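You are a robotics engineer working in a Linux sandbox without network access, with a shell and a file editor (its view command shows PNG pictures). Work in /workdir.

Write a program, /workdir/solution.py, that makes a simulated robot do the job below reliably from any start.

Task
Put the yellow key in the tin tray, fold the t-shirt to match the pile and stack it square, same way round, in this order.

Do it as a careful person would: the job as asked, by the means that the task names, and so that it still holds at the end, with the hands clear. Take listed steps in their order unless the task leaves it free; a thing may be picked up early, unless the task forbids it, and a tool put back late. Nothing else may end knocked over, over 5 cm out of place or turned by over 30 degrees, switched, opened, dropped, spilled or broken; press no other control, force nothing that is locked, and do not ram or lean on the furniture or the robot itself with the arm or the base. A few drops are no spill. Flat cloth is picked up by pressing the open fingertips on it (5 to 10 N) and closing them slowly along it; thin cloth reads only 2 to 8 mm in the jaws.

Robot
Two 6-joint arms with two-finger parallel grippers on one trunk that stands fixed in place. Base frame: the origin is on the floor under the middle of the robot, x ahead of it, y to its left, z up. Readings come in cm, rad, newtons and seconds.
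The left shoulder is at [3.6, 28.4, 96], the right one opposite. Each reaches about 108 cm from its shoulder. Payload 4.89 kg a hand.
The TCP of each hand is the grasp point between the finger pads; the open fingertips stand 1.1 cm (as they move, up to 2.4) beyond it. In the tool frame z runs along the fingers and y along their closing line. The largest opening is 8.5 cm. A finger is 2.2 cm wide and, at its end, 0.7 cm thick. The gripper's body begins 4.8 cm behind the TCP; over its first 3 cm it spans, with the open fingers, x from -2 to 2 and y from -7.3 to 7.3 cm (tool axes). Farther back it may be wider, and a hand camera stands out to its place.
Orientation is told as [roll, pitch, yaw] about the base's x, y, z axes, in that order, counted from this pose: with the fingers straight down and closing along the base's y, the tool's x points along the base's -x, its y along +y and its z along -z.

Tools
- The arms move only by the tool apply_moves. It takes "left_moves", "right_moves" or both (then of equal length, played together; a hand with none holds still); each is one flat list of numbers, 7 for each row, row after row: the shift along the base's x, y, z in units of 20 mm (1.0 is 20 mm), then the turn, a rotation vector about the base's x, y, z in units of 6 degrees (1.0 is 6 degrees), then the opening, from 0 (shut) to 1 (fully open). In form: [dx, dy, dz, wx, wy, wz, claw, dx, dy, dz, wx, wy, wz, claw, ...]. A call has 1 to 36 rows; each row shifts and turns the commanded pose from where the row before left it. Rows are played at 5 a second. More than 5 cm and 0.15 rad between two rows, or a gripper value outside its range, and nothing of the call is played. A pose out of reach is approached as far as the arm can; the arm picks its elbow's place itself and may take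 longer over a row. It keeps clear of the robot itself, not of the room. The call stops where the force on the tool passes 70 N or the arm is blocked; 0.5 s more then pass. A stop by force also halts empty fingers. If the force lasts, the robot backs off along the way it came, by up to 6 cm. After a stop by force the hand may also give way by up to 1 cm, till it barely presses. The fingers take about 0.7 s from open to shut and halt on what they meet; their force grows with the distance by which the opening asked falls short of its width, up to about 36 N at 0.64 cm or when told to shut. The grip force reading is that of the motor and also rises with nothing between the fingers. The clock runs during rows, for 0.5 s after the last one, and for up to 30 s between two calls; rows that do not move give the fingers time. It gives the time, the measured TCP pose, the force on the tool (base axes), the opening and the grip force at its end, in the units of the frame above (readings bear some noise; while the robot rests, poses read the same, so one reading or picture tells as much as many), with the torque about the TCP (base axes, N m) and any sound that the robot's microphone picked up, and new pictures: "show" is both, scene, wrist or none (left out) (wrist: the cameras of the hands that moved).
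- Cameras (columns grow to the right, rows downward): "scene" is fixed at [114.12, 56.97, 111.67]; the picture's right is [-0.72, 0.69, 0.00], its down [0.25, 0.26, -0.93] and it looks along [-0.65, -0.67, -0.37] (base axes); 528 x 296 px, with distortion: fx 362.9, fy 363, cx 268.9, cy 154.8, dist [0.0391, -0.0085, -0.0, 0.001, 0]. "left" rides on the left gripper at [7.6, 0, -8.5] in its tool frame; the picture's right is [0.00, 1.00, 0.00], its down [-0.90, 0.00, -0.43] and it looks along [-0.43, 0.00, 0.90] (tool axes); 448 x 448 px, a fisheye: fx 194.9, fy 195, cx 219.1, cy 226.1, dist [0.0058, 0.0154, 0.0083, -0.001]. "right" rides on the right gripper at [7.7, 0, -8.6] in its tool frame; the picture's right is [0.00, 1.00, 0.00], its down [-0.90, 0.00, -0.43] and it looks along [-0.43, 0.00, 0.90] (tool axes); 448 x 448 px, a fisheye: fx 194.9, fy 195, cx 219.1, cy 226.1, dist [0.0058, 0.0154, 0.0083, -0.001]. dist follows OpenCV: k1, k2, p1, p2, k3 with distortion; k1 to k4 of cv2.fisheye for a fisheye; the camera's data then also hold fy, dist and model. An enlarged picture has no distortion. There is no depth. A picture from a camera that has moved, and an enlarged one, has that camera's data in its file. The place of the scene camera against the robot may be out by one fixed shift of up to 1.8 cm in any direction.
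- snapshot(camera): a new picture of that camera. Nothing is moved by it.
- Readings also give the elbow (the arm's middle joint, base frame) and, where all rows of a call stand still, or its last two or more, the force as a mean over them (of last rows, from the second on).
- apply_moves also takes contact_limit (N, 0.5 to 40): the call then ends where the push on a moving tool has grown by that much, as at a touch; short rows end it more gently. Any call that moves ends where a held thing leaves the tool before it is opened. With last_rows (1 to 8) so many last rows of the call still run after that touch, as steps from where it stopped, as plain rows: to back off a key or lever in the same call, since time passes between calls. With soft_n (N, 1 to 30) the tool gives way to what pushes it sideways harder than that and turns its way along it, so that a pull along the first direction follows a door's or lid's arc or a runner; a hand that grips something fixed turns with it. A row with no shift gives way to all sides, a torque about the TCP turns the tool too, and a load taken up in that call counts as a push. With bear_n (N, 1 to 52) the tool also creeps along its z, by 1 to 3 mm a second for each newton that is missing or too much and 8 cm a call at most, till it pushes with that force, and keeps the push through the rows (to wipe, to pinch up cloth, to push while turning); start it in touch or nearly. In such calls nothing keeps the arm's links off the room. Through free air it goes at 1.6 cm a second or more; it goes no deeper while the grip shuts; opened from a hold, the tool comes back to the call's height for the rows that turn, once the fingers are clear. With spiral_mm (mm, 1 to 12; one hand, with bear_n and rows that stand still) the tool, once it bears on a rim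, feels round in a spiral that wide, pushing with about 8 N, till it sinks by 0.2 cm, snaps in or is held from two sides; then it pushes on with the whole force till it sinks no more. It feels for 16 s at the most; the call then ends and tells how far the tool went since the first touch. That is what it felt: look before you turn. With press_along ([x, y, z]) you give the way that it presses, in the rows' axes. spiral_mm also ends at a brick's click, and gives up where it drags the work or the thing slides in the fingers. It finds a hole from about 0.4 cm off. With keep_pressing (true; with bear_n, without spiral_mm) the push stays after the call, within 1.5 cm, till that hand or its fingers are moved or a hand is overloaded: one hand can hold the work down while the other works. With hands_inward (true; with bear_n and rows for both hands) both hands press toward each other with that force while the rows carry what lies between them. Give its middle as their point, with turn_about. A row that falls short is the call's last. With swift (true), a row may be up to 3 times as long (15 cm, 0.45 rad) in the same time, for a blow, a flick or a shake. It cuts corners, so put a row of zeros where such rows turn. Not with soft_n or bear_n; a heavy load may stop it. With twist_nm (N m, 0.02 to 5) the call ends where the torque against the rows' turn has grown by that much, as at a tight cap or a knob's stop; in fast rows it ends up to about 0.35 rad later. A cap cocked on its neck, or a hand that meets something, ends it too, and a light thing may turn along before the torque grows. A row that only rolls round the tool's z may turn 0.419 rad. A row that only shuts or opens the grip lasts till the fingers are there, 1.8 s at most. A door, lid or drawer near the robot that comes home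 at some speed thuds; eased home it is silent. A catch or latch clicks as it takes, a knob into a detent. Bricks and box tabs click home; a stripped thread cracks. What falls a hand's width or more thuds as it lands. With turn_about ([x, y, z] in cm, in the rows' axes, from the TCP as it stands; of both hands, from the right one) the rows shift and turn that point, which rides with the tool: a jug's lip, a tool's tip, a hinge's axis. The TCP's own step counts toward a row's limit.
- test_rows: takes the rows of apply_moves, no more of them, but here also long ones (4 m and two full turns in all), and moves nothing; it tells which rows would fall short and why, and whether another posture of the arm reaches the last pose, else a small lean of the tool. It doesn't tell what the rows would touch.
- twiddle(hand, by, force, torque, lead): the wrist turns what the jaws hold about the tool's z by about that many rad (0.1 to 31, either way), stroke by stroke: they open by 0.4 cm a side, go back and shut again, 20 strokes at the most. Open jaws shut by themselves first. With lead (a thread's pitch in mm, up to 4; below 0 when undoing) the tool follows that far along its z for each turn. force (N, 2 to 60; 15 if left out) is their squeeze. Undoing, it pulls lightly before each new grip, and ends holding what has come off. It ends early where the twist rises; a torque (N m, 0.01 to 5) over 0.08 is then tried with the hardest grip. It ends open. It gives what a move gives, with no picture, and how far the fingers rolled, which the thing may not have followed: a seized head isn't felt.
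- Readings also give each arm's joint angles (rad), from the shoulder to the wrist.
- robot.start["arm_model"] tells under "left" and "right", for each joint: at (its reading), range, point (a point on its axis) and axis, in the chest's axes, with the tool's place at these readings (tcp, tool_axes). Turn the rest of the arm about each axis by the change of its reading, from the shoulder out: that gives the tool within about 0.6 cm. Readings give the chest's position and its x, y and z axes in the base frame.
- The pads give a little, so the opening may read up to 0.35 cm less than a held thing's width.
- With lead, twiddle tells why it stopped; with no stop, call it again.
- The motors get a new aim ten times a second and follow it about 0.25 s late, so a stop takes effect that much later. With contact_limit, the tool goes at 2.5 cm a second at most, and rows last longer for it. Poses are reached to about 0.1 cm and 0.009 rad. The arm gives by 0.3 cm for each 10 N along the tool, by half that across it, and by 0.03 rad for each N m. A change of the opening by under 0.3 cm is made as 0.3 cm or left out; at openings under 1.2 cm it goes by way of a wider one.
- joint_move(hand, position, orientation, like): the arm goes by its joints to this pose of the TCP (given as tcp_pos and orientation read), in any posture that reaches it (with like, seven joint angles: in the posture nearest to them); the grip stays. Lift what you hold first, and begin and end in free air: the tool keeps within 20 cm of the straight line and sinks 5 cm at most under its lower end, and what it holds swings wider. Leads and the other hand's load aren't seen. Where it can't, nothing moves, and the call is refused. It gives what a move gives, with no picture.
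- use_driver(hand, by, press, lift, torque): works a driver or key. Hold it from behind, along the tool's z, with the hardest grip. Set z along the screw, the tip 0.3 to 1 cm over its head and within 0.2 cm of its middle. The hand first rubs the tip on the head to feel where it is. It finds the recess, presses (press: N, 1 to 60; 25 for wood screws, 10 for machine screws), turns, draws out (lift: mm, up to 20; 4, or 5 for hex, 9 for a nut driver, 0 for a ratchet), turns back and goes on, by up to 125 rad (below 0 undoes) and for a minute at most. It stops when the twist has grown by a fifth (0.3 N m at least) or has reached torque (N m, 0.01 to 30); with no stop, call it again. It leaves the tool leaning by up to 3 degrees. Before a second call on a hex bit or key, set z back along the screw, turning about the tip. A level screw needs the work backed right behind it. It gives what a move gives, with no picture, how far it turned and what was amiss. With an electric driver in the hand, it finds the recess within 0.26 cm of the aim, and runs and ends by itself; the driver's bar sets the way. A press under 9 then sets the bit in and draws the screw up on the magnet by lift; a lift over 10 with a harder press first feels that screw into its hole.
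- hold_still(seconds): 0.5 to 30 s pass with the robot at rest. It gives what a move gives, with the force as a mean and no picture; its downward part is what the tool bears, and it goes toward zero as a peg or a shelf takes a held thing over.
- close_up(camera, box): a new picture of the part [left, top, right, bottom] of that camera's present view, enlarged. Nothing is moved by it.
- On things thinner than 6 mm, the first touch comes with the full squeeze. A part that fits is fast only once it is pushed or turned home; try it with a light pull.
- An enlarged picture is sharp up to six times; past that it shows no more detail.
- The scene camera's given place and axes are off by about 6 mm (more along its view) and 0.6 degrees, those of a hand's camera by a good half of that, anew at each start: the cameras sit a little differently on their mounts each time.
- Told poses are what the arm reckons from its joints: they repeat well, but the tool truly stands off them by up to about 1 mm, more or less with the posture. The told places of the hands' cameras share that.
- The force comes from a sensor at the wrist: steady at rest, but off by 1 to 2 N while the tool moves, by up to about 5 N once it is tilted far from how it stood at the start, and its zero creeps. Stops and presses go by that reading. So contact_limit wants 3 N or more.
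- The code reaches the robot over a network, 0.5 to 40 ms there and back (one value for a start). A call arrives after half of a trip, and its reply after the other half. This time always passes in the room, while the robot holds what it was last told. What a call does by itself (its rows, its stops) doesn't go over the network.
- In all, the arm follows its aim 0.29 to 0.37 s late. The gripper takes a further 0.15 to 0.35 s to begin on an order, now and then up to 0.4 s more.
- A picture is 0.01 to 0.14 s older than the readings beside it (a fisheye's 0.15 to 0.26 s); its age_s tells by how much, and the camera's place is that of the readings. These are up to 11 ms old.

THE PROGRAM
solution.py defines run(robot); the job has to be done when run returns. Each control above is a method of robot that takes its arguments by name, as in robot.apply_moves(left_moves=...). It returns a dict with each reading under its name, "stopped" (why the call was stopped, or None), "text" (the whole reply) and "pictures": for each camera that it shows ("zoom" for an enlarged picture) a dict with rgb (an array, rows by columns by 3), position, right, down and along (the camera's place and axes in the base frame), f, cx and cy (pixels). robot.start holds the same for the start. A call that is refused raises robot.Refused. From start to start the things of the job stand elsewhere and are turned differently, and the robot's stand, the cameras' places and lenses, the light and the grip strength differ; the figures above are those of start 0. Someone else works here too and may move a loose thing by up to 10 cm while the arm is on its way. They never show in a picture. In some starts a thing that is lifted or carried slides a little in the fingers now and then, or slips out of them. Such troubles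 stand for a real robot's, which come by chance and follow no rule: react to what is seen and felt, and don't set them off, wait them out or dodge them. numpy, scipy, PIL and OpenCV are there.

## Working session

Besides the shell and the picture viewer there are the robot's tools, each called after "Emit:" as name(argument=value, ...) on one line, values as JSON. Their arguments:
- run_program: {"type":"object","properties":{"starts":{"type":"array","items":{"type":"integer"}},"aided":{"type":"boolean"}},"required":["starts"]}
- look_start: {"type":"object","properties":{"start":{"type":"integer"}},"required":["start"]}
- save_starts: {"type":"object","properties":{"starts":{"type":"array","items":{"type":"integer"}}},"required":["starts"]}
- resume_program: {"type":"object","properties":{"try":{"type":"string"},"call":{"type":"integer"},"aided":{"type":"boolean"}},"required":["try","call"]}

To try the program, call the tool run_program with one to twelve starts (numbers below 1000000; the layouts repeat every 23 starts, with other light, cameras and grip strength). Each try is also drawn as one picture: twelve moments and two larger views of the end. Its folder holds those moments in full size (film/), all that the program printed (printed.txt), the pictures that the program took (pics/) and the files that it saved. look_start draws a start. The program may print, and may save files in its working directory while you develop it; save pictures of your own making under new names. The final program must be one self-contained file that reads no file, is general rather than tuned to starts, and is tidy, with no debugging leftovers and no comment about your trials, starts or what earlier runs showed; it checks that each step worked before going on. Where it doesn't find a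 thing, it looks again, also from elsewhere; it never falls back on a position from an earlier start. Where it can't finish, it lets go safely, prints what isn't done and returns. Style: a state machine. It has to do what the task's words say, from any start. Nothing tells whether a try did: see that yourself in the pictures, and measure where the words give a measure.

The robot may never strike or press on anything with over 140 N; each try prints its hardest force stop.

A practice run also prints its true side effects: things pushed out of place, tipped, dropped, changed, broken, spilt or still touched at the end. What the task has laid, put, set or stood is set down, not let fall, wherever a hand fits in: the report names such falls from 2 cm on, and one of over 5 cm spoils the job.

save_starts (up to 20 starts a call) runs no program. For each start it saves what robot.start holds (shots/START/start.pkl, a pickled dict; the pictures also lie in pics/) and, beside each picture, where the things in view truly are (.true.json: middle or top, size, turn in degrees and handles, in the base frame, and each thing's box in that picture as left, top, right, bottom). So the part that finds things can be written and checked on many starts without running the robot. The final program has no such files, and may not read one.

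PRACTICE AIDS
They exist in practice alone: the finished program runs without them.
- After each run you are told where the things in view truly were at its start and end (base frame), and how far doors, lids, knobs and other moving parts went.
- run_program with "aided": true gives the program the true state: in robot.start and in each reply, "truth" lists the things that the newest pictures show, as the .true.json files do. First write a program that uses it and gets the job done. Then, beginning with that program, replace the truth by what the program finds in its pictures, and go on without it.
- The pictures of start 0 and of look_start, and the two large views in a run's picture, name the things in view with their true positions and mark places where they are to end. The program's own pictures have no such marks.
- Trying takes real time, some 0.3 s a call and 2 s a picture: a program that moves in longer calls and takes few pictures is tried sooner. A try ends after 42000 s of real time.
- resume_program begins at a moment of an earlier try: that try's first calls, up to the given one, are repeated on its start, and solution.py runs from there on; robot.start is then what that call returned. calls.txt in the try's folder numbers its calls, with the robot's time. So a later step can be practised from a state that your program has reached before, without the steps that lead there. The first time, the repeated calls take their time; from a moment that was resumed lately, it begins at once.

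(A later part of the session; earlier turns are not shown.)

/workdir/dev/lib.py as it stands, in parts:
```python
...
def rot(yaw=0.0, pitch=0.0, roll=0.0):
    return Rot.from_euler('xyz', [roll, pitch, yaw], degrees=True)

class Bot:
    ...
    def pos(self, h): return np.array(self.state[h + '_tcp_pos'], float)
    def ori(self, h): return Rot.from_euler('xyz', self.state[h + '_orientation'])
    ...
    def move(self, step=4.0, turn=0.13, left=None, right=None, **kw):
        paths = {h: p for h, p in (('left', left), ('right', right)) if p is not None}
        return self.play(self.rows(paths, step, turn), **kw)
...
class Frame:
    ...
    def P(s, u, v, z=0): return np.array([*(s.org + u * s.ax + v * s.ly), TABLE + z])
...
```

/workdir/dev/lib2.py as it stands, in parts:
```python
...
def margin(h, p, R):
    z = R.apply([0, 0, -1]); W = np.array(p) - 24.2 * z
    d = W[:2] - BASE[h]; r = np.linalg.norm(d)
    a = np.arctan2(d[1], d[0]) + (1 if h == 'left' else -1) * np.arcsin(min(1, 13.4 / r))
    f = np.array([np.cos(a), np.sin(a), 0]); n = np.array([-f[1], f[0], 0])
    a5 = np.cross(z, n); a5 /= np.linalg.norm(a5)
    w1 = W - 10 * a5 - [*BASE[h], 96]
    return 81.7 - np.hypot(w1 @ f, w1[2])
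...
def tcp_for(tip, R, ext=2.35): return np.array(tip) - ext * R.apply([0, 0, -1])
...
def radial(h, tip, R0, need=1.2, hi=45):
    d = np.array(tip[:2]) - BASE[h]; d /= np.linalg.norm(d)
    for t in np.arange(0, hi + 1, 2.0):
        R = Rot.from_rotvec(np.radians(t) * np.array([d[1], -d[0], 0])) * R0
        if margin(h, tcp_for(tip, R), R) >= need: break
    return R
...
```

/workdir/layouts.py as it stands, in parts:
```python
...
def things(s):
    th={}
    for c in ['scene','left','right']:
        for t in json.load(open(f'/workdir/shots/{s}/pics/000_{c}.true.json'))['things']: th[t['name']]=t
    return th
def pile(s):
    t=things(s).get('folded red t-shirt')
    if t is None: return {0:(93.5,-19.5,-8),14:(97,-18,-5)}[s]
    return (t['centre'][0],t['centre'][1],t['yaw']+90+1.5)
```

```bash
cd /workdir; cat dev/lib.py dev/lib2.py
```

```text
import time
import numpy as np
import cv2
from scipy.spatial.transform import Rotation as Rot

def rot(yaw=0.0, pitch=0.0, roll=0.0):
    return Rot.from_euler('xyz', [roll, pitch, yaw], degrees=True)

class Bot:
    def __init__(self, robot):
        self.r = robot
        self.last = robot.start
        self.claw = {h: min(1.0, max(0.0, robot.start[h + '_finger_gap'] / 8.5)) for h in ('left', 'right')}
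        for h in self.claw:
            if robot.start[h + '_finger_gap'] < 1.2: self.claw[h] = 0.0
        self.state = dict(robot.start)
    def take(self, rep):
        self.last = rep
        self.state.update(rep)
        return rep
    def pos(self, h): return np.array(self.state[h + '_tcp_pos'], float)
    def ori(self, h): return Rot.from_euler('xyz', self.state[h + '_orientation'])
    def gap(self, h): return self.state[h + '_finger_gap']
    def force(self, h): return np.array(self.state[h + '_wrist_force'], float)
    def rows(self, paths, step=4.0, turn=0.13):
        """paths: hand -> list of (pos, rot, claw); all of equal length"""
        cur = {h: (self.pos(h), self.ori(h), self.claw[h]) for h in paths}
        out = {h: [] for h in paths}
        for i in range(len(next(iter(paths.values())))):
            tg = {}
            n = 1
            for h in paths:
                p, R, c = paths[h][i]
                p = cur[h][0] if p is None else np.array(p, float)
                R = cur[h][1] if R is None else R
                c = cur[h][2] if c is None else c
                w = (R * cur[h][1].inv()).as_rotvec()
                tg[h] = (p, R, c, w)
                n = max(n, int(np.ceil(np.linalg.norm(p - cur[h][0]) / step)), int(np.ceil(np.linalg.norm(w) / turn)))
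            for h in paths:
                p, R, c, w = tg[h]
                for k in range(n):
                    cc = cur[h][2] + (c - cur[h][2]) * (k + 1) / n
                    out[h].append([*((p - cur[h][0]) / n / 2.0), *(np.degrees(w) / n / 6.0), float(np.clip(cc, 0, 1))])
                cur[h] = (p, R, c)
        return out
    def play(self, rows, show='none', **kw):
        n = len(next(iter(rows.values())))
        for a in range(0, n, 36):
            args = {h + '_moves': [float(v) for r in rows[h][a:a + 36] for v in r] for h in rows}
            t = time.time()
            rep = self.take(self.r.apply_moves(**args, show=show if a + 36 >= n else 'none', **kw))
            for h in rows: self.claw[h] = rows[h][min(n, a + 36) - 1][6]
            self.log(rows, time.time() - t)
            if rep['stopped']: break
        return rep
    def log(self, hands, dt=0):
        s = self.state
        print(f"t={s['time']:.1f} real={dt:.1f} " + ' | '.join(f"{h[0]} p={s[h+'_tcp_pos']} o={np.round(np.degrees(s[h+'_orientation']),1).tolist()} f={s[h+'_wrist_force']} gap={s[h+'_finger_gap']} gf={s[h+'_finger_force']}" for h in hands), 'STOP ' + str(self.last['stopped']) if self.last.get('stopped') else '')
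    def move(self, step=4.0, turn=0.13, left=None, right=None, **kw):
        paths = {h: p for h, p in (('left', left), ('right', right)) if p is not None}
        return self.play(self.rows(paths, step, turn), **kw)
    def grip(self, hands, to, n=6, **kw):
        rows = {h: [[0, 0, 0, 0, 0, 0, self.claw[h] + (to - self.claw[h]) * (k + 1) / n] for k in range(n)] + [[0, 0, 0, 0, 0, 0, to]] * 2 for h in hands}
        return self.play(rows, **kw)
    def truth(self, name):
        for t in self.state.get('truth', []):
            if t['name'] == name: return t

BASE = {'left': np.array([6., 42.]), 'right': np.array([6., -42.])}
TABLE = 74.0
def tilt_for(h, xy):
    d = np.linalg.norm(np.array(xy[:2]) - BASE[h])
    return float(np.interp(d, [88, 96.5, 101.5, 105], [0, 15, 30, 45]))
def lean(h, xy, yaw, tilt=None, roll=0):
    if tilt is None: tilt = tilt_for(h, xy)
    return rot(yaw) * rot(0, -tilt) * rot(0, 0, roll)
class Frame:
    def __init__(s, org, yaw):
        s.org = np.array(org[:2], float); s.yaw = yaw
        s.ax = np.array([np.cos(np.radians(yaw)), np.sin(np.radians(yaw))]); s.ly = np.array([-s.ax[1], s.ax[0]])
    def P(s, u, v, z=0): return np.array([*(s.org + u * s.ax + v * s.ly), TABLE + z])
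    def uv(s, p): d = np.array(p[:2]) - s.org; return np.array([d @ s.ax, d @ s.ly])
def true_frame(b):
    c = np.array(b.truth('red t-shirt')['own_corners'])
    ax = (c[2] + c[3] - c[0] - c[1])[:2]
    return Frame((c[0] + c[1])[:2] / 2, np.degrees(np.arctan2(ax[1], ax[0])))
def report(b, F, tag):
    t = b.truth('red t-shirt')
    if t: print(tag, 'corners', [np.round([*F.uv(p), p[2] - TABLE], 1).tolist() for p in t['own_corners'] + [t['neck']]], 'top', t['top_z'], 'open', t['lies_open'])
def pinch(b, hands, force=7, n=3, show='none', depth=3):
    for h in hands:
        p = b.pos(h)
        b.move(**{h: [(p - [0, 0, depth], None, None)]}, step=0.5, contact_limit=3.5)
    c = b.claw[hands[0]]
    rows = {h: [[0, 0, 0, 0, 0, 0, c]] * 2 + [[0, 0, 0, 0, 0, 0, c * (1 - (k + 1) / n)] for k in range(n)] for h in hands}
    b.play(rows, bear_n=force, press_along=[0, 0, -1], show=show)
def arc(p0, p1, height, n=8):
    out = []
    for k in range(1, n + 1):
        a = np.pi * k / n
        s = (1 - np.cos(a)) / 2
        out.append((p0 + (p1 - p0) * s + [0, 0, height * np.sin(a)], s))
    return out

def project(pic, P):
    d = np.asarray(P, float) - np.asarray(pic['position'])
    x = d @ np.asarray(pic['right']); y = d @ np.asarray(pic['down']); z = d @ np.asarray(pic['along'])
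    k = pic['dist']
    r = np.hypot(x, y) + 1e-9; th = np.arctan2(r, z); t2 = th * th
    td = th * (1 + t2 * (k[0] + t2 * (k[1] + t2 * (k[2] + t2 * k[3]))))
    return np.stack([pic['f'] * x / r * td + pic['cx'], pic['fy'] * y / r * td + pic['cy']], -1)
def red_grid(pic, F, us, vs, z):
    U, V = np.meshgrid(us, vs, indexing='ij')
    P = np.stack([F.org[0] + U * F.ax[0] + V * F.ly[0], F.org[1] + U * F.ax[1] + V * F.ly[1], np.full_like(U, TABLE + z)], -1)
    uv = project(pic, P).astype(np.float32)
    im = cv2.remap(pic['rgb'], uv[..., 0], uv[..., 1], cv2.INTER_LINEAR).astype(float)
    return (im[..., 0] - im[..., 1] > 0.27 * im[..., 0]) & (im[..., 0] > 85)
def margin(h, p, R):
    z = R.apply([0, 0, -1]); W = np.array(p) - 24.2 * z
    d = W[:2] - BASE[h]; r = np.linalg.norm(d)
    a = np.arctan2(d[1], d[0]) + (1 if h == 'left' else -1) * np.arcsin(min(1, 13.4 / r))
    f = np.array([np.cos(a), np.sin(a), 0]); n = np.array([-f[1], f[0], 0])
    a5 = np.cross(z, n); a5 /= np.linalg.norm(a5)
    w1 = W - 10 * a5 - [*BASE[h], 96]
    return 81.7 - np.hypot(w1 @ f, w1[2])
def reach(h, p, make, lo=0, hi=42, need=1.2):
    for t in np.arange(lo, hi + 1, 2.0):
        if margin(h, p, make(t)) >= need: break
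    return make(t)
def tcp_for(tip, R, ext=2.35): return np.array(tip) - ext * R.apply([0, 0, -1])
def tip_of(b, h): return b.pos(h) + 2.35 * b.ori(h).apply([0, 0, -1])
def fast_pinch(b, hands, n=5, down=0.12, show='none', depth=3.5, rise=0.06):
    for h in hands:
        b.move(**{h: [(b.pos(h) - [0, 0, depth], None, None)]}, step=0.5, contact_limit=3.5)
    rows = {}
    for h in hands:
        c = b.claw[h]
        rows[h] = [[0, 0, -down / 2, 0, 0, 0, c]] + [[0, 0, rise / n / 2, 0, 0, 0, c * (1 - (k + 1) / n)] for k in range(n)] + [[0, 0, 0, 0, 0, 0, 0]]
    b.play(rows, show=show)
def radial(h, tip, R0, need=1.2, hi=45):
    d = np.array(tip[:2]) - BASE[h]; d /= np.linalg.norm(d)
    for t in np.arange(0, hi + 1, 2.0):
        R = Rot.from_rotvec(np.radians(t) * np.array([d[1], -d[0], 0])) * R0
        if margin(h, tcp_for(tip, R), R) >= need: break
    return R
def about_closing(h, tip, R0, need=1.2, hi=38):
    best = None
    for t in np.arange(0, hi + 1, 2.0):
        for s in (-1, 1):
            R = R0 * rot(0, s * t); m = margin(h, tcp_for(tip, R), R)
            if m >= need: return R
            if best is None or m > best[0]: best = (m, R)
    return best[1]
def way(h, tip, R0, c=0):
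    R = radial(h, tip, R0)
    return (tcp_for(tip, R), R, c)
```

```bash
cd /workdir; cat dev/e3.py; cat geo.py layouts.py v5.py dev/mock.py
```

```text
VAR = {57.36: dict(s=21, pu=37.3, pv=26.0, du=1.5, two=False, nose=4, alpha=10, edge=50, pile=(90.9, -22.4, 8.5), y=20),
       70.47: dict(s=16, pu=35.0, pv=24.4, du=1.0, two=True, nose=5, alpha=25, edge=45, pile=(80.2, -27.6, 12.5), y=16),
       69.14: dict(s=18, pu=37.3, pv=25.3, du=0.0, two=True, nose=-4, alpha=55, edge=50, pile=(89.8, -30.8, -2.5), y=15),
       59.6: dict(s=13, pu=35.0, pv=24.4, du=2.0, two=False, nose=-4, alpha=55, edge=60, pile=(91.8, -31.6, -9.5), y=22),
       51.52: dict(s=5, pu=33.0, pv=23.3, du=1.0, two=False, nose=4, alpha=25, edge=55, pile=(89.9, -10.6, -14.5), y=18),
       52.18: dict(s=4, pu=33.0, pv=22.6, du=0.0, two=True, nose=6, alpha=0, edge=45, pile=(86.0, -23.5, -18.5), y=16)}
def side(b, F, sg, V):
    h = 'left'
    tip0 = F.P(V['pu'], sg * V['pv'], 0.25)
    R0 = reach(h, tip0 + [0, 0, 2.4], lambda t: rot(F.yaw) * rot(0, -t))
    p = tcp_for(tip0, R0); p[:2] = tip0[:2]; p[2] = TABLE + 3.4
    b.move(left=[(p + [0, 0, 5], R0, 0.42), (p, R0, 0.42)], step=4.8, turn=0.145)
    fast_pinch(b, [h], show='wrist')
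    t0 = tip_of(b, h)
    inner = V['pv'] - 1.8
    travel = 2 * (inner - 11.4)
    t1 = t0 - sg * travel * np.array([*F.ly, 0]) + V['du'] * np.array([*F.ax, 0]); t1[2] = TABLE + 1.7
    path = []
    for tip, s in arc(t0, t1, 0.33 * travel):
        mk = lambda t: rot(F.yaw) * rot(0, 0, sg * 42 * s) * rot(0, -t)
        R = reach(h, tip + [0, 0, 2.2] - sg * 6 * s * np.array([*F.ly, 0]), mk, hi=30)
        R = radial(h, tip - sg * 6 * s * np.array([*F.ly, 0]), R)
        path.append((tcp_for(tip, R), R, 0))
    b.move(left=path, step=4, turn=0.145, show='wrist')
    report(b, F, 'held')
    p = b.pos(h); d = -sg * np.array([*F.ly, 0])
    b.move(left=[(p + [0, 0, 0.4], None, 0.25), (p + [0, 0, 0.5] + 0.3 * d, None, 0.25), (p + [0, 0, 0.5] + 0.6 * d, None, 0.25), (p + [0, 0, 0.5] + 5 * d, None, None), (p + [-2, 0, 6] + 7 * d, None, None)], step=2.5)
def look(b, F, tag, u=20, z=34, right=None):
    p = F.P(u, 0, z); p[0] = min(p[0], 84)
    kw = dict(left=[(p, rot(F.yaw), 1)])
    if right is not None: kw['right'] = [right]
    b.move(**kw, step=4.8, turn=0.145, show='both')
    report(b, F, tag)
def fit(model, pts):
    model = np.array(model, float); pts = np.array(pts)[:, :2]
    a = model - model.mean(0); c = pts - pts.mean(0)
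    th = np.arctan2((a[:, 0] * c[:, 1] - a[:, 1] * c[:, 0]).sum(), (a * c).sum())
    F = Frame([0, 0], np.degrees(th)); m = model.mean(0)
    return Frame(pts.mean(0) - m[0] * F.ax - m[1] * F.ly, F.yaw)
def run(robot):
    b = Bot(robot)
    F = true_frame(b)
    V = VAR[robot.start['left_tcp_pos'][0]]
    print(V, 'frame', F.org, F.yaw)
    side(b, F, -1, V)
    look(b, F, 'after R')
    t = b.truth('red t-shirt')
    F = fit([(0, 18.2), (38.6, 27.45), (48.3, 0)], [t['own_corners'][1], t['own_corners'][2], t['neck']])
    print('FRAME', F.org, F.yaw)
    side(b, F, 1, V)
    look(b, F, 'after L')
    us = np.arange(-4, 54, 0.1); vs = np.arange(-18, 18, 0.1)
    m = red_grid(b.last['pictures']['left'], F, us, vs, 0.6)
    mid = []
    for u in (5, 15, 25, 35, 43):
        j = np.where(m[int((u + 4) * 10)])[0]; mid.append((u, (vs[j[0]] + vs[j[-1]]) / 2)); print('u', u, vs[j[0]].round(1), vs[j[-1]].round(1))
    k, c = np.polyfit(*np.array(mid).T, 1)
    i = np.where(m[:, int((c + 18) * 10)])[0]
    F = Frame(F.P(us[i[0]], c), F.yaw + np.degrees(np.arctan(k)))
    print('FRAME', F.org, F.yaw)
    hands = {'left': 7.3, 'right': -7.3} if V['two'] else {'left': 0.0}
    spin = {'left': -90, 'right': 90}
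    pre = {}
    for h, v in hands.items():
        R = rot(F.yaw + spin[h]); p = F.P(2.2, v, 3.7)
        pre[h] = [(p + [0, 0, 6], R, 0.42), (p, R, 0.42)]
    b.move(**pre, step=4.8, turn=0.145)
    fast_pinch(b, list(hands), show='both')
    back = min(19.5, V['edge'] + V['nose'] - 30); hz = np.sqrt(20.5 ** 2 - back ** 2)
    N = np.array([V['edge'] + V['nose'], V['y']])
    neck = F.P(48.3, 0)[:2]
    T = N - [back, 0]
    for _ in range(5):
        ax = (neck - T) / np.linalg.norm(neck - T); T = N - back * ax
    D = Frame(T, np.degrees(np.arctan2(ax[1], ax[0])))
    b.move(**{h: [way(h, F.P(1, v, 3), rot(F.yaw + spin[h])), way(h, D.P(0, v, hz), rot(D.yaw) * rot(0, -20) * rot(spin[h]))] for h, v in hands.items()}, step=4, turn=0.145, show='both')
    report(b, D, 'dragged')
    neck = np.array(b.truth('red t-shirt')['neck'][:2]); ax = neck - T
    F = Frame(neck, np.degrees(np.arctan2(ax[1], ax[0])))
    F = Frame(F.P(-23.5, 0), F.yaw)
    print('FRAME', F.org, F.yaw)
    paths = {}
    for h, v in hands.items():
        a0 = np.arctan2(hz, -back); paths[h] = []
        for a in np.linspace(a0, 0, 7)[1:]:
            r = 20.2 - 2.2 * np.sin(a)
            tip = F.P(r * np.cos(a), v, 2.6 + (r - 2.6) * np.sin(a))
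            R = rot(F.yaw) * rot(0, -np.interp(a, [0, a0], [-25, 20])) * rot(spin[h])
            R = radial(h, tip + 4 * np.array([*F.ax, 0]), R, need=2)
            paths[h].append((tcp_for(tip, R), R, 0))
    b.move(**paths, step=4, turn=0.145, show='both')
    report(b, F, 'folded')
    d = np.array([*F.ax, 0])
    b.move(**{h: [(b.pos(h) + [0, 0, 0.3], None, 0.25), (b.pos(h) + [0, 0, 0.4] + 0.3 * d, None, 0.25), (b.pos(h) + [0, 0, 0.4] + 0.6 * d, None, 0.25), (b.pos(h) + [0, 0, 0.4] + 4 * d, None, None), (b.pos(h) + [0, 0, 8] + 3 * d, None, None)] for h in hands}, step=2.5)
    look(b, F, 'half', u=12, z=24, right=([60, -22, 105], rot(0), 1))
    us = np.arange(-8, 32, 0.1)
    m = red_grid(b.last['pictures']['left'], F, us, vs, 1.0)
    j = np.where(m[160])[0]; c = (vs[j[0]] + vs[j[-1]]) / 2
    i = np.where(m[:, int((c + 18) * 10)])[0]
    print('packet', us[i[0]], us[i[-1]], vs[j[0]], vs[j[-1]])
    F = Frame(F.P(us[i[0]], c), F.yaw)
    print('FRAME', F.org, F.yaw)
    ps = [t for t in b.last['truth'] if t['name'].startswith('folded')]
    G = Frame(V['pile'][:2], V['pile'][2]) if V['pile'] else Frame(ps[0]['centre'], ps[0]['yaw'] + 90)
    print('PILE', G.org, G.yaw)
    al = V['alpha']; h = 'right'
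    tool = lambda yaw, a, s: rot(yaw) * rot(0, -a) * rot(s)
    park = ([50, 55, 112], rot(0), 1)
    R = tool(F.yaw, al, 90); z = R.apply([0, 0, -1]); d = np.array([*F.ax, 0])
    b.move(left=[park], right=[([F.org[0] - 3, -12, 98], tool(F.yaw, al / 2, 60), 0.6)], step=4.8, turn=0.145)
    if V['nose'] < 0:
        p = tcp_for(F.P(3.0, 0, 1.0), R)
        b.move(right=[(p - 7 * d + [0, 0, 10], R, 0.7), (p - 7 * d, R, 0.7), (p, R, 0.7)], step=4, turn=0.145, show='both')
        b.move(right=[(p + [0, 0, 0.2 * k], R, 0.7 - 0.14 * k) for k in range(1, 6)] + [(None, None, 0)], show='both')
    else:
        g = 5.0
        up = np.cross(z, [*F.ly, 0])
        p = F.P(-0.8, 0, 0) + (g / 2) * up - 2.1 * z + [0, 0, 1.5]
        b.move(right=[(p + [0, 0, 8], R, g / 8.5), (p, R, g / 8.5)], step=4, turn=0.145)
        b.move(right=[(p - [0, 0, 3], None, None)], step=0.5, contact_limit=3.5, show='both')
        p = b.pos(h); drop = max(0, g / 2 * up[2] - 0.5)
        b.move(right=[(p - [0, 0, 0.12], None, None)] + [(p - [0, 0, 0.12 + drop * k / 5], None, g / 8.5 * (1 - k / 5)) for k in range(1, 6)] + [(None, None, 0)], show='both')
    t0 = tip_of(b, h); path = []
    for k in range(1, 6):
        a = np.pi / 2 * k / 5
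        R = tool(F.yaw, al * (1 - k / 5), 90)
        tip = t0 + 14 * (1 - np.cos(a)) * d + [0, 0, 31 * np.sin(a)]
        R = radial(h, tip, R)
        path.append((tcp_for(tip, R), R, 0))
    b.move(right=path, step=4, turn=0.145, show='both')
    report(b, F, 'lifted')
    far = G.P(14, 0, 30.5)
    t0 = tip_of(b, h); path = []
    for k in range(1, 7):
        tip = t0 + (far - t0) * k / 6
        R = radial(h, tip, tool(F.yaw + (G.yaw - F.yaw) * k / 6, 0, 90 - 30 * k)) if k < 6 else reach(h, tip + [0, 0, 2.3], lambda t: tool(G.yaw, t, -90), hi=56)
        path.append((tcp_for(tip, R), R, 0))
    b.move(right=path, left=[(b.pos('left') + (np.array([62, 20, 100]) - b.pos('left')) * k / 6, rot(0, 0, -45 * k / 6), 1) for k in range(1, 7)], step=4, turn=0.145, show='both')
    report(b, G, 'over')
    path = []
    for u, z, a in [(13, 26, 10), (9, 23, 20), (3, 18, 30), (-3, 12.5, 40), (-7, 8, 48), (-9.2, 5.6, 52)]:
        tip = G.P(u, 0, z)
        R = reach(h, tip + [0, 0, 2.3], lambda t: tool(G.yaw, a + t, -90), hi=40)
        path.append((tcp_for(tip, R), R, 0))
    b.move(right=path[:3], step=3, turn=0.145, show='both')
    b.robot_snap = robot.snapshot(camera='left')
    b.move(right=path[3:], step=3, turn=0.145, show='both')
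    report(b, G, 'laid')
    p = b.pos(h); d = np.array([*G.ax, 0])
    b.move(right=[(p + [0, 0, 0.1], None, 0.35), (p + [0, 0, 0.2], None, 0.35), (p + [0, 0, 0.3], None, 0.35), (p - 4.5 * d + [0, 0, 1.5], None, None), (p - 6 * d + [0, 0, 8], None, None)], step=2.5)
    p = G.P(2, 0, 28); p[0] = min(p[0], 90)
    b.move(right=[(p, rot(G.yaw), 1)], step=4.8, turn=0.145, show='both')
    report(b, G, 'end')
import numpy as np, cv2
def project(pic, P):
    P=np.asarray(P,float); d=P-np.asarray(pic['position'])
    x=d@np.asarray(pic['right']); y=d@np.asarray(pic['down']); z=d@np.asarray(pic['along'])
    m=pic.get('model'); k=pic.get('dist'); fy=pic.get('fy',pic['f'])
    if m=='fisheye':
        r=np.hypot(x,y)+1e-9; th=np.arctan2(r,z); t2=th*th
        td=th*(1+t2*(k[0]+t2*(k[1]+t2*(k[2]+t2*k[3]))))
        u=x/r*td; v=y/r*td
    else:
        z=np.where(z>1e-3,z,1e-3)
        u=x/z; v=y/z
        if k is not None and m=='radial':
            r2=np.minimum(u*u+v*v,3); g=1+r2*(k[0]+r2*(k[1]+r2*k[4]))
            u,v=u*g+2*k[2]*u*v+k[3]*(r2+2*u*u), v*g+k[2]*(r2+2*v*v)+2*k[3]*u*v
    return np.stack([pic['f']*u+pic['cx'], fy*v+pic['cy']],-1)
def ortho(pic,z,x0=35,x1=130,y0=-60,y1=80,res=0.2):
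    xs=np.arange(x1,x0,-res); ys=np.arange(y1,y0,-res)
    X,Y=np.meshgrid(xs,ys,indexing='ij')
    uv=project(pic,np.stack([X,Y,np.full_like(X,z)],-1)).astype(np.float32)
    return cv2.remap(pic['rgb'],uv[...,0],uv[...,1],cv2.INTER_CUBIC)
import json
from PIL import Image
def load(path):
    d=json.load(open(path.replace('.png','.json'))); d['rgb']=np.array(Image.open(path).convert('RGB')); return d
def ortho_frame(pic,z,org,yaw,u0,u1,v0,v1,res=0.1,grid=5):
    us=np.arange(u1,u0,-res); vs=np.arange(v1,v0,-res)
    U,V=np.meshgrid(us,vs,indexing='ij'); c,s=np.cos(np.radians(yaw)),np.sin(np.radians(yaw))
    uv=project(pic,np.stack([org[0]+U*c-V*s,org[1]+U*s+V*c,np.full_like(U,z)],-1)).astype(np.float32)
    im=cv2.remap(pic['rgb'],uv[...,0],uv[...,1],cv2.INTER_CUBIC)
    if grid:
        for u in np.arange(np.ceil(u0/grid)*grid,u1,grid):
            for v in np.arange(np.ceil(v0/grid)*grid,v1,grid):
                cv2.circle(im,(int(round((v1-v)/res)),int(round((u1-u)/res))),1 if (u or v) else 3,(0,0,255),-1)
            cv2.putText(im,str(int(u)),(0,int((u1-u)/res)+4),0,0.35,(0,120,0),1)
        for v in np.arange(np.ceil(v0/grid)*grid,v1,grid):
            cv2.putText(im,str(int(v)),(int((v1-v)/res)-8,10),0,0.35,(0,120,0),1)
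    return im
import json, numpy as np
def things(s):
    th={}
    for c in ['scene','left','right']:
        for t in json.load(open(f'/workdir/shots/{s}/pics/000_{c}.true.json'))['things']: th[t['name']]=t
    return th
def pile(s):
    t=things(s).get('folded red t-shirt')
    if t is None: return {0:(93.5,-19.5,-8),14:(97,-18,-5)}[s]
    return (t['centre'][0],t['centre'][1],t['yaw']+90+1.5)
from geo import *
import glob,re,sys
out=[[],[],[],[]]
for s in [21,16,18,13,5,4]:
    d=f'runs/005_start{s}'; txt=open(d+'/printed.txt').read()
    fr=[[float(x) for x in re.sub(r'[\[\]]',' ',m).split()] for m in re.findall(r'(?:FRAME|frame|PILE) (.*)',txt)]
    L=sorted(glob.glob(d+'/pics/*_left.png')); R=sorted(glob.glob(d+'/pics/*_right.png'))
    hi=[f for f in L[1:] if abs(load(f)['position'][2]-116.5)<1]
    half=[f for f in L[1:] if abs(load(f)['position'][2]-106.5)<0.4][0]
    out[0].append(ortho_frame(load(hi[0]),74.6,fr[1][:2],fr[1][2],-4,53,-17,17,res=0.125))
    out[1].append(ortho_frame(load(hi[1]),74.6,fr[2][:2],fr[2][2],-4,53,-17,17,res=0.125))
    out[2].append(ortho_frame(load(half),75,fr[4][:2],fr[4][2],-4,30,-17,17,res=0.125))
    out[3].append(ortho_frame(load(R[-1]),79,fr[5][:2],fr[5][2],-17,19,-17,17,res=0.125))
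Image.fromarray(np.vstack([np.hstack(r) for r in out[:2]])).save('view/o.png')
Image.fromarray(np.vstack([np.hstack(r) for r in out[2:]])).save('view/o2.png')
"""Kinematic stand-in, only to catch errors in the code before a slow run."""
import pickle, json, numpy as np, sys
from scipy.spatial.transform import Rotation as Rot
class Mock:
    class Refused(Exception): pass
    def __init__(s, n, hook=None):
        s.start = pickle.load(open(f'/workdir/shots/{n}/start.pkl', 'rb'))
        th = {}
        for c in ['scene', 'left', 'right']:
            for t in json.load(open(f'/workdir/shots/{n}/pics/000_{c}.true.json'))['things']: th[t['name']] = t
        th.setdefault('folded red t-shirt', dict(name='folded red t-shirt', centre=[95, -17, 75], yaw=-95))
        s.start['truth'] = list(th.values()); s.s = dict(s.start); s.hook = hook
    def snapshot(s, camera): return dict(s.s)
    def apply_moves(s, show='none', contact_limit=None, **kw):
        n = 0
        for h in ('left', 'right'):
            if h + '_moves' not in kw: continue
            rows = np.array(kw[h + '_moves']).reshape(-1, 7); n = len(rows); assert n <= 36
            p = np.array(s.s[h + '_tcp_pos']); R = Rot.from_euler('xyz', s.s[h + '_orientation'])
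            for r in rows:
                assert np.linalg.norm(r[:3]) * 2 <= 5 and np.radians(np.linalg.norm(r[3:6]) * 6) <= 0.15 and 0 <= r[6] <= 1
                p = p + 2 * r[:3]; R = Rot.from_rotvec(np.radians(6 * r[3:6])) * R
                if s.hook: s.hook(h, p, R)
                if contact_limit and p[2] < 76.6: break
            s.s[h + '_tcp_pos'] = p.round(2).tolist(); s.s[h + '_orientation'] = R.as_euler('xyz').round(3).tolist(); s.s[h + '_finger_gap'] = round(max(0.3, r[6] * 8.5), 2)
        s.s['time'] += n * 0.2 + 0.5
        return dict(s.s)
```

```bash
cd /workdir; cat dev/e4.py; cat runs/005_start21/printed.txt | cut -c1-220 | head -70
```

```text
def probe(b, tag, **poses):
    args = {}
    for h, path in poses.items():
        p0, R0 = b.pos(h), b.ori(h); rows = []
        for p, R in path:
            rows += [*((p - p0) / 2), *(np.degrees((R * R0.inv()).as_rotvec()) / 6), 0.4]; p0, R0 = p, R
        args[h + '_moves'] = [float(v) for v in rows]
    try: t = b.r.test_rows(**args)
    except b.r.Refused as e: print(tag, 'REFUSED', e); return
    print(tag, '->', t['text'].replace('\n', ' ')[:330], [k for k in t if k not in ('text',)] if tag.endswith('!') else '')
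def run(robot):
    b = Bot(robot)
    k = b.truth('yellow key'); t = b.truth('tin tray')
    a = np.radians(k['yaw'] + 90); d = np.array([np.cos(a), np.sin(a), 0])
    fob = np.array(k['centre']) - 2.0 * d
    ky = (k['yaw'] + 90 + 90) % 180 - 90
    b.move(right=[([fob[0] + 2, fob[1], 88], rot(0), 1)], show='wrist', step=4.8)
    b.move(right=[([fob[0], fob[1], 82], rot(ky), 0.55), ([fob[0], fob[1], 76.7], None, None)], show='wrist', step=4)
    b.grip(['right'], 0.15, n=1, show='wrist')
    turn = (t['yaw'] - ky + 90) % 180 - 90
    d2 = rot(turn).apply(d); g = np.array(t['centre']) - 2.0 * d2
    b.move(right=[(b.pos('right') + [0, 0, 7], None, None), ([g[0], g[1], 83], rot(ky + turn), None), ([g[0], g[1], 78.3], None, None)], show='wrist')
    print(b.move(right=[([g[0], g[1], 76], None, None)], step=0.4, contact_limit=3.5, show='wrist')['text'])
    b.grip(['right'], 0.4, n=1)
    b.move(right=[(b.pos('right') + [0, 0, 12], None, None)], show='wrist')
    b.grip(['right', 'left'], 0.0, n=1, show='wrist')
    print(b.state['truth'][0])
    b.move(left=[([60, 30, 100], rot(-90), 0.4)], right=[([55, -20, 100], rot(0), 0.4)], step=4.8, turn=0.145)
    first = '!'
    for x0 in (49, 64):
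        for y in (-6, 14):
            for arr in (-60, -90, -115):
                for al in (0, 25):
                    Fm = Frame([x0 + 9, y], arr); P = {}
                    for h, v, sp in (('left', 8.3, -90), ('right', -8.3, 90)):
                        R = about_closing(h, Fm.P(0, v, 0.5), rot(arr) * rot(0, al) * rot(sp))
                        p = tcp_for(Fm.P(0, v, 0.5), R); P[h] = [(p + [0, 0, 15], R), (p, R)]
                    probe(b, f'pick x{x0} y{y} arr{arr} al{al}' + first, **P); first = ''
    for px, py, ps in [(91.7, -31.8, -10), (94, -27.7, 4), (82.7, -7.8, -12), (82.3, -27.8, 12)]:
        G = Frame([px, py], ps); P = {'left': [], 'right': []}
        for v in (22, 10, 0, -8.7):
            tip = G.P(-10, v + 1, 6.5); R = radial('left', tip, rot(ps - 30) * rot(0, -25) * rot(-90), need=0.3, hi=50); P['left'].append((tcp_for(tip, R), R))
            print('   left margin', round(margin('left', tcp_for(tip, R), R), 2), 'tilt', round(np.degrees(np.arccos(-R.apply([0, 0, -1])[2]))))
            tip = G.P(8.5, v, 6.5); R = radial('right', tip, rot(ps) * rot(0, 0, 25)); P['right'].append((tcp_for(tip, R), R))
        probe(b, f'E {px} {py}', **P)
        P = {'left': [], 'right': []}
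        for u, z in ((-10, 28), (0, 28), (-10, 6)):
            for h, v, sp in (('left', 8.3, -90), ('right', -8.3, 90)):
                tip = G.P(u, v, z); R = radial(h, tip, rot(ps) * rot(0, -45) * rot(sp), need=0.3); P[h].append((tcp_for(tip, R), R))
        probe(b, f'P1 {px} {py}', **P)
{'s': 21, 'pu': 37.3, 'pv': 26.0, 'du': 1.5, 'two': False, 'nose': 4, 'alpha': 10, 'edge': 50, 'pile': (90.9, -22.4, 8.5), 'y': 20} frame [50.65 23.5 ] 0.22236284030565584
t=3.2 real=10.7 l p=[88.0, -2.34, 77.46] o=[0.1, -6.1, 0.2] f=[0.1, -0.7, -0.5] gap=3.59 gf=0.0 
t=4.6 real=31.9 l p=[88.0, -2.32, 76.64] o=[0.2, -6.1, 0.2] f=[-0.1, -0.8, 1.3] gap=3.59 gf=0.2 STOP stopped in row 4 (left hand): the force on the tool changed by as much as was asked; the commanded pose now lies on the
t=8.0 real=105.1 l p=[88.04, -2.29, 76.72] o=[0.0, -6.2, 0.3] f=[-0.3, 0.0, 4.2] gap=0.27 gf=24.5 
t=11.3 real=85.1 l p=[89.58, 24.79, 77.32] o=[-42.3, 0.1, -0.1] f=[0.2, -1.5, -1.5] gap=0.27 gf=24.3 
held corners [[0.5, -8.2, 0.7], [0.8, 17.7, 0.2], [39.4, 26.0, 0.2], [39.9, -0.9, 1.3], [48.4, -1.6, 0.2]] top 76.8 open 0.82
t=13.5 real=30.8 l p=[87.61, 31.83, 83.19] o=[-42.2, 0.1, 0.0] f=[0.4, -1.5, -2.2] gap=2.07 gf=0.1 
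t=15.5 real=6.2 l p=[70.64, 23.65, 108.04] o=[0.1, -0.2, 0.3] f=[0.0, 0.0, -0.4] gap=8.5 gf=0.0 
after R corners [[0.5, -8.2, 0.8], [0.8, 17.7, 0.2], [39.4, 26.0, 0.2], [38.8, -0.3, 2.2], [48.4, -1.6, 0.2]] top 76.2 open 0.82
FRAME [50.87878931 23.01107469] -1.1042785340899888
t=18.4 real=10.7 l p=[88.68, 48.28, 77.33] o=[0.1, 0.4, -1.1] f=[-0.2, -0.3, 0.2] gap=3.59 gf=0.2 
t=19.7 real=21.9 l p=[88.68, 48.28, 76.57] o=[0.1, 0.4, -1.1] f=[-0.4, -0.3, 2.2] gap=3.59 gf=1.0 STOP stopped in row 4 (left hand): the force on the tool changed by as much as was asked; the commanded pose now lies on t
t=27.4 real=206.9 l p=[88.7, 48.21, 76.69] o=[0.0, 0.3, -1.2] f=[-0.6, -0.4, 4.2] gap=0.55 gf=2.4 
t=30.8 real=116.1 l p=[89.37, 21.05, 77.2] o=[42.2, -4.6, -4.8] f=[-1.3, -0.4, 2.6] gap=0.27 gf=25.2 
held corners [[1.1, -7.5, 0.8], [0.7, 9.1, 0.6], [39.3, 0.4, 1.4], [39.0, 2.2, 1.1], [48.4, 1.5, 0.2]] top 76.5 open 0.59
t=33.1 real=62.7 l p=[87.28, 14.03, 83.19] o=[42.2, -4.6, -4.8] f=[-0.8, -0.7, 1.6] gap=2.07 gf=0.1 
t=35.1 real=6.8 l p=[70.86, 22.64, 107.89] o=[0.0, -0.1, -1.3] f=[0.2, -0.4, -0.7] gap=8.46 gf=0.0 
after L corners [[1.1, -7.5, 0.8], [0.7, 9.1, 0.6], [38.9, 0.2, 2.6], [39.0, 2.7, 1.6], [48.4, 1.5, 0.2]] top 76.6 open 0.59
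u 5 -11.1 11.0
u 15 -10.8 11.5
u 25 -10.5 11.9
u 35 -10.3 12.3
u 43 -10.5 12.6
FRAME [50.87636151 22.88512322] 0.6093669735656582
t=38.4 real=8.3 l p=[53.06, 22.88, 77.76] o=[0.0, -0.1, -89.3] f=[-0.3, -0.2, 0.3] gap=3.55 gf=0.0 
t=39.8 real=26.6 l p=[53.12, 22.88, 76.56] o=[0.1, -0.1, -89.3] f=[-0.6, -0.2, 2.0] gap=3.55 gf=0.1 STOP stopped in row 5 (left hand): the force on the tool changed by as much as was asked; the commanded pose now lies on
t=48.1 real=219.5 l p=[53.1, 22.84, 76.65] o=[0.0, -0.2, -89.2] f=[1.6, -0.2, 4.8] gap=0.55 gf=3.2 
t=50.0 real=45.5 l p=[33.65, 18.56, 82.31] o=[19.8, 0.4, -85.7] f=[0.5, -1.8, -0.4] gap=0.23 gf=24.7 
dragged corners [[-2.8, -4.6, 3.4], [-2.4, 2.9, 0.2], [34.6, 1.1, 2.5], [34.4, 4.0, 1.6], [44.0, 3.1, 0.2]] top 81.8 open 0.52
FRAME [54.9455549 21.5116696] 8.29004505628543
t=54.2 real=112.5 l p=[75.98, 24.58, 78.73] o=[-24.7, -0.1, -81.9] f=[-0.8, 1.7, 0.6] gap=0.2 gf=24.5 
folded corners [[8.4, -5.5, 5.7], [14.1, -0.9, 4.3], [14.2, -2.3, 1.6], [14.1, 1.7, 1.5], [23.5, -0.0, 0.2]] top 81.2 open 0.29
t=56.7 real=53.8 l p=[78.9, 25.01, 86.72] o=[-24.6, -0.1, -81.9] f=[-0.5, 2.1, 0.1] gap=2.11 gf=0.1 
t=59.7 real=8.8 l p=[66.78, 23.2, 98.08] o=[-0.3, 0.0, 8.6] f=[0.6, -0.5, -0.8] gap=8.5 gf=0.1 | r p=[60.02, -22.03, 105.04] o=[0.0, 0.0, 0.0] f=[-0.3, 0.3, -0.3] gap=8.5 gf=0.1 
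half corners [[8.2, -5.6, 5.4], [14.0, -0.9, 4.3], [14.1, -2.3, 1.6], [14.0, 1.7, 1.5], [23.5, -0.0, 0.2]] top 81.0 open 0.29
packet 0.39999999999997016 23.099999999999888 -10.899999999999899 11.800000000000423
FRAME [55.27649231 22.0146412 ] 8.29004505628543
PILE [ 90.9 -22.4] 8.5
t=62.1 real=5.4 l p=[50.01, 54.96, 111.98] o=[0.0, -0.2, -0.3] f=[-0.5, -0.2, -0.3] gap=8.5 gf=0.1 | r p=[52.27, -12.05, 97.98] o=[-4.4, -2.6, 68.2] f=[-0.1, 0.3, -0.1] gap=5.11 gf=0.1 
t=65.2 real=15.3 r p=[56.56, 22.3, 78.02] o=[-9.8, 0.2, 98.6] f=[0.6, 0.6, 0.2] gap=5.11 gf=0.1 
t=66.8 real=52.5 r p=[56.62, 22.3, 76.58] o=[-9.8, 0.1, 98.6] f=[0.0, 0.4, 1.3] gap=5.11 gf=0.1 STOP stopped in row 6 (right hand): the force on the tool changed by as much as was asked; the commanded pose now lies on th
t=74.9 real=338.3 r p=[56.69, 22.31, 76.82] o=[-10.2, 0.2, 98.6] f=[1.8, 0.4, 6.9] gap=0.66 gf=12.8 
t=77.9 real=88.4 r p=[70.29, 23.79, 107.34] o=[-15.8, -11.9, 99.8] f=[0.2, 0.5, -1.1] gap=0.59 gf=11.3 
lifted corners [[22.5, -6.1, 8.0], [18.9, 8.9, 8.7], [18.4, -0.2, 17.8], [20.3, 3.0, 19.0], [19.7, 4.0, 9.9]] top 107.2 open 0.12
t=83.4 real=150.1 l p=[62.07, 19.88, 99.94] o=[-45.2, 0.2, -0.1] f=[-0.1, -1.2, -1.7] gap=8.5 gf=0.0 | r p=[103.24, -20.59, 106.29] o=[40.0, 0.1, -81.6] f=[-0.1, 1.1, -0.3] gap=0.47 gf=24.9 
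over corners [[13.9, 1.1, 5.8], [9.5, -2.7, 5.9], [16.0, 2.2, 14.0], [14.2, -1.4, 13.6], [19.1, -1.8, 9.2]] top 106.4 open 0.1
t=86.4 real=112.6 r p=[92.71, -22.1, 94.14] o=[29.8, -0.3, -81.6] f=[0.5, 1.4, -1.0] gap=0.47 gf=24.8 
t=89.5 real=100.1 r p=[80.0, -24.01, 80.99] o=[52.3, -0.1, -81.4] f=[0.1, 1.2, -0.1] gap=0.47 gf=24.7 
laid corners [[13.3, 0.9, 3.2], [7.9, -3.0, 4.3], [8.7, 3.0, 5.8], [9.1, -1.8, 6.6], [11.7, -3.2, 6.8]] top 83.5 open 0.22
t=91.7 real=48.1 r p=[74.04, -24.89, 88.91] o=[52.2, 0.0, -81.4] f=[-0.7, 2.0, -1.1] gap=2.96 gf=0.0 
t=95.0 real=7.8 r p=[90.0, -22.14, 102.06] o=[0.1, 0.1, 8.5] f=[-0.1, 0.3, -0.5] gap=8.5 gf=0.0 
end corners [[13.3, 0.9, 3.1], [7.9, -3.0, 4.3], [8.8, 3.0, 5.8], [9.3, -1.7, 6.4], [11.8, -3.2, 6.4]] top 83.5 open 0.22
```

View /workdir/view/o2.png

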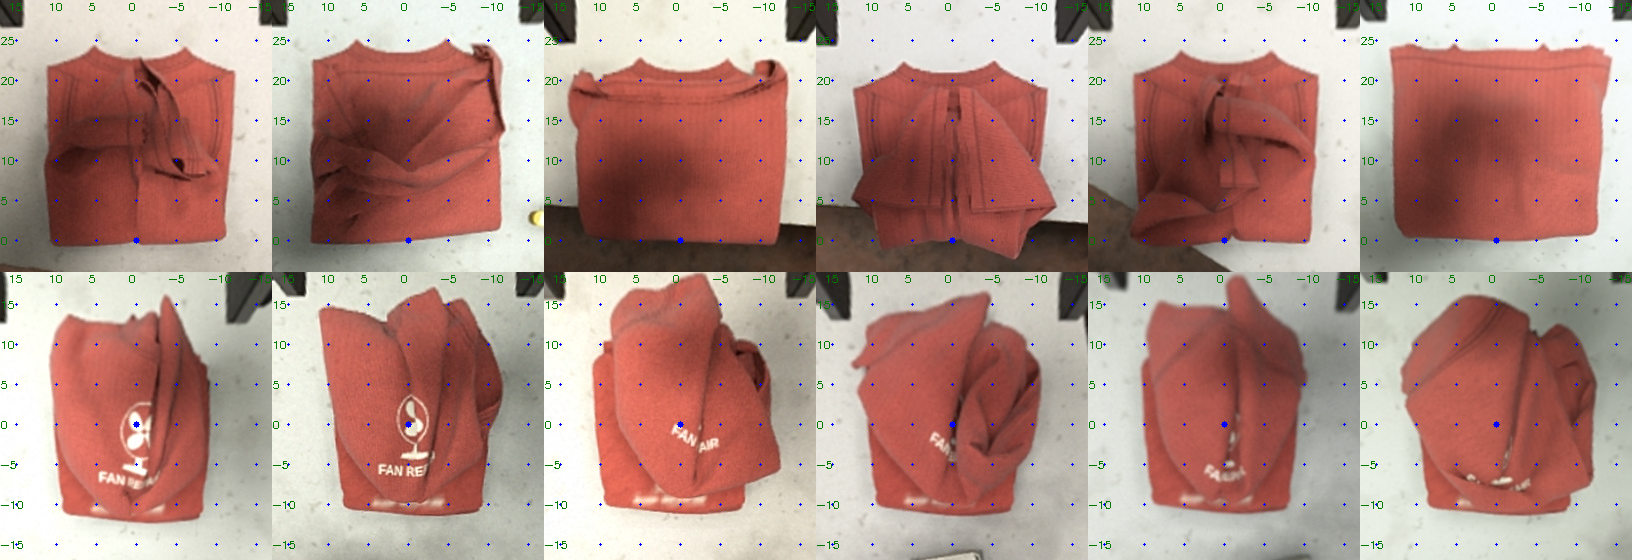

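View /workdir/start0/pics/000_scene.png

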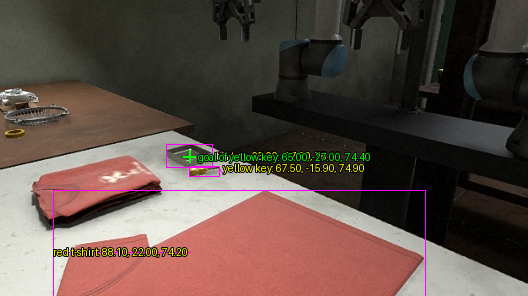

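```bash
cd /workdir; cat dev/lib.py dev/lib2.py > /tmp/l.py; cat > /tmp/r1.py <<'E'
import sys; sys.path.insert(0,'/workdir'); sys.path.insert(0,'/tmp')
from l import *
from layouts import *
def best(h,tip,yaw,maxt):
    b=-99
    for t in range(0,maxt+1,5):
        for az in range(-90,31,10):
            d=rot(yaw+az).apply([1,0,0]); R=Rot.from_rotvec(np.radians(t)*np.array([d[1],-d[0],0]))*rot(yaw)
            b=max(b,margin(h,tcp_for(tip,R),R))
    return b
for s in range(23):
    px,py,ps=pile(s); G=Frame([px,py],ps); out=[]
    for maxt in (45,70):
        for v in np.arange(-20,10,1.0):
            if best('left',G.P(-9.5,v,25.6),ps,maxt)>=0.5: break
        out.append(v)
    tr=things(s)['tin tray']['centre']
    # right hand pitch needed at the end with roll 35
    for p in range(0,60,2):
        R=rot(ps)*rot(0,-p)*rot(0,0,-35); 
        if margin('right',tcp_for(G.P(7.5,8.7,5.5),R),R)>=0.8: break
    print(s,np.round([px,py,ps],1),'left vmin',out,'right pitch',p,'tray',np.round(tr[:2]))
print(rot(0,0,-35).apply([0,0,-1]))
E
python3 /tmp/r1.py
```

```text
0 [ 93.5 -19.5  -8. ] left vmin [np.float64(-14.0), np.float64(-20.0)] right pitch 58 tray [ 65. -27.]
1 [ 85.  -17.9   8.5] left vmin [np.float64(-17.0), np.float64(-20.0)] right pitch 14 tray [ 60. -22.]
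2 [ 81.3 -16.7 -12.5] left vmin [np.float64(-20.0), np.float64(-20.0)] right pitch 30 tray [ 55. -17.]
3 [ 82.7  -7.8 -11.5] left vmin [np.float64(-20.0), np.float64(-20.0)] right pitch 58 tray [57. -8.]
4 [ 85.8 -23.9 -18.5] left vmin [np.float64(-20.0), np.float64(-20.0)] right pitch 42 tray [ 55. -27.]
5 [ 89.8 -10.8 -14.5] left vmin [np.float64(-20.0), np.float64(-20.0)] right pitch 58 tray [ 65. -12.]
6 [ 87.3 -18.   -0.5] left vmin [np.float64(-19.0), np.float64(-20.0)] right pitch 30 tray [ 60. -17.]
7 [ 82.1 -17.1   5.5] left vmin [np.float64(-20.0), np.float64(-20.0)] right pitch 12 tray [ 60. -22.]
8 [ 89.3 -10.3 -16.5] left vmin [np.float64(-20.0), np.float64(-20.0)] right pitch 58 tray [ 65. -12.]
9 [ 86.5 -14.7 -19.5] left vmin [np.float64(-20.0), np.float64(-20.0)] right pitch 58 tray [ 60. -17.]
10 [ 85.  -22.6  -0.5] left vmin [np.float64(-16.0), np.float64(-20.0)] right pitch 16 tray [ 65. -22.]
11 [ 85.  -18.3 -20.5] left vmin [np.float64(-20.0), np.float64(-20.0)] right pitch 58 tray [ 60. -22.]
12 [ 87.3 -17.2   8.5] left vmin [np.float64(-16.0), np.float64(-20.0)] right pitch 20 tray [ 60. -17.]
13 [ 91.7 -31.8  -9.5] left vmin [np.float64(-2.0), np.float64(-9.0)] right pitch 36 tray [ 70. -27.]
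14 [ 97 -18  -5] left vmin [np.float64(-10.0), np.float64(-17.0)] right pitch 58 tray [ 70. -17.]
15 [ 85.  -22.4 -17.5] left vmin [np.float64(-20.0), np.float64(-20.0)] right pitch 40 tray [ 60. -22.]
16 [ 80.3 -27.7  12.5] left vmin [np.float64(-11.0), np.float64(-15.0)] right pitch 0 tray [ 55. -27.]
17 [ 94.  -27.7   4.5] left vmin [np.float64(-1.0), np.float64(-6.0)] right pitch 30 tray [ 60. -32.]
18 [ 89.8 -30.8  -2.5] left vmin [np.float64(-4.0), np.float64(-9.0)] right pitch 22 tray [ 60. -29.]
19 [ 87.5 -23.1   2.5] left vmin [np.float64(-12.0), np.float64(-17.0)] right pitch 20 tray [ 60. -27.]
20 [ 87.5 -25.1 -25.5] left vmin [np.float64(-20.0), np.float64(-20.0)] right pitch 58 tray [ 65. -27.]
21 [ 91.  -22.5   8.5] left vmin [np.float64(-8.0), np.float64(-12.0)] right pitch 24 tray [ 60. -27.]
22 [ 82.3 -27.8  11.5] left vmin [np.float64(-9.0), np.float64(-14.0)] right pitch 0 tray [ 55. -27.]
[ 0.         -0.57357644 -0.81915204]
```

```bash
cd /workdir; cat > dev/e5.py <<'E'
PILES = [(85,-17.9,8.5),(82.7,-7.8,-11.5),(89.8,-10.8,-14.5),(91.7,-31.8,-9.5),(96,-18,-5),(80.3,-27.7,12.5),(94,-27.7,4.5),(87.5,-25.1,-25.5),(91,-22.5,8.5)]
def probe(b, tag, **poses):
    args = {}
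    for h, path in poses.items():
        p0, R0 = b.pos(h), b.ori(h); rows = []
        for p, R in path:
            rows += [*((p - p0) / 2), *(np.degrees((R * R0.inv()).as_rotvec()) / 6), 0.1]; p0, R0 = p, R
        args[h + '_moves'] = [float(v) for v in rows]
    try: t = b.r.test_rows(**args)
    except b.r.Refused as e: print(tag, 'REFUSED', e); return
    print(tag, '->', 'ok' if t['every row is in reach'] else t['text'].replace('\n', ' ')[:400])
def run(robot):
    b = Bot(robot)
    b.move(left=[([74, 30, 110], rot(0), 1)], right=[([86, -20, 104], rot(0), 1)], step=4.8, show='both')
    b.move(left=[([80, 30, 100], rot(0), 1)], right=[([70, -14, 92], rot(0), 1)], step=4.8, show='wrist')
    if robot.start['left_tcp_pos'][0] != 52.24: return
    b.move(left=[([55, 20, 100], rot(0), 1)], right=[([70, -14, 100], rot(0), 1)], step=4.8)
    for x0, y0, yaw in [(52, 20, 0), (52, 20, 20), (62, 24, -10), (62, 18, 20), (52, 30, 0)]:
        K = Frame([x0, y0], yaw)
        for sep in (16.3, 18):
            P = {'left': [], 'right': []}
            for z, al in ((12, 25), (0.3, 25), (12, 12), (27, 0)):
                for h, u in (('left', 2.5), ('right', 2.5 + sep)):
                    tip = K.P(u, -10, z); R = radial(h, tip, rot(yaw) * rot(0, 0, al)); P[h].append((tcp_for(tip, R), R))
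            probe(b, f'pick {x0} {y0} {yaw} {sep}', **P)
    for px, py, ps in PILES:
        G = Frame([px, py], ps)
        for hi in (45, 65):
            for v0 in np.arange(-12, 5, 1.0):
                tip = G.P(-9.5, v0, 26); R = radial('left', tip, rot(ps), need=0.6, hi=hi)
                if margin('left', tcp_for(tip, R), R) >= 0.6: break
            P = {'left': [], 'right': []}
            for dv, z, al in ((20, 28, 0), (0, 26, 0), (7, 19, 10), (13, 14, 20), (21, 5.7, 35), (25, 6, 35)):
                for h, u in (('left', -9.5), ('right', 7)):
                    tip = G.P(u, v0 + dv, z); R = radial(h, tip, rot(ps) * rot(0, 0, -al), need=0.6, hi=hi + 10); P[h].append((tcp_for(tip, R), R))
            probe(b, f'lay {px} {py} {ps} hi{hi} v0 {v0} Rz {np.round(R.apply([0,0,-1]),2)}', **P)
E
cat dev/lib.py dev/lib2.py dev/e5.py > solution.py; python3 -c "import ast;ast.parse(open('solution.py').read())"; sed -i 's/^            self.log(rows, time.time() - t)/            pass/' solution.py
```

```text
(no output)
```

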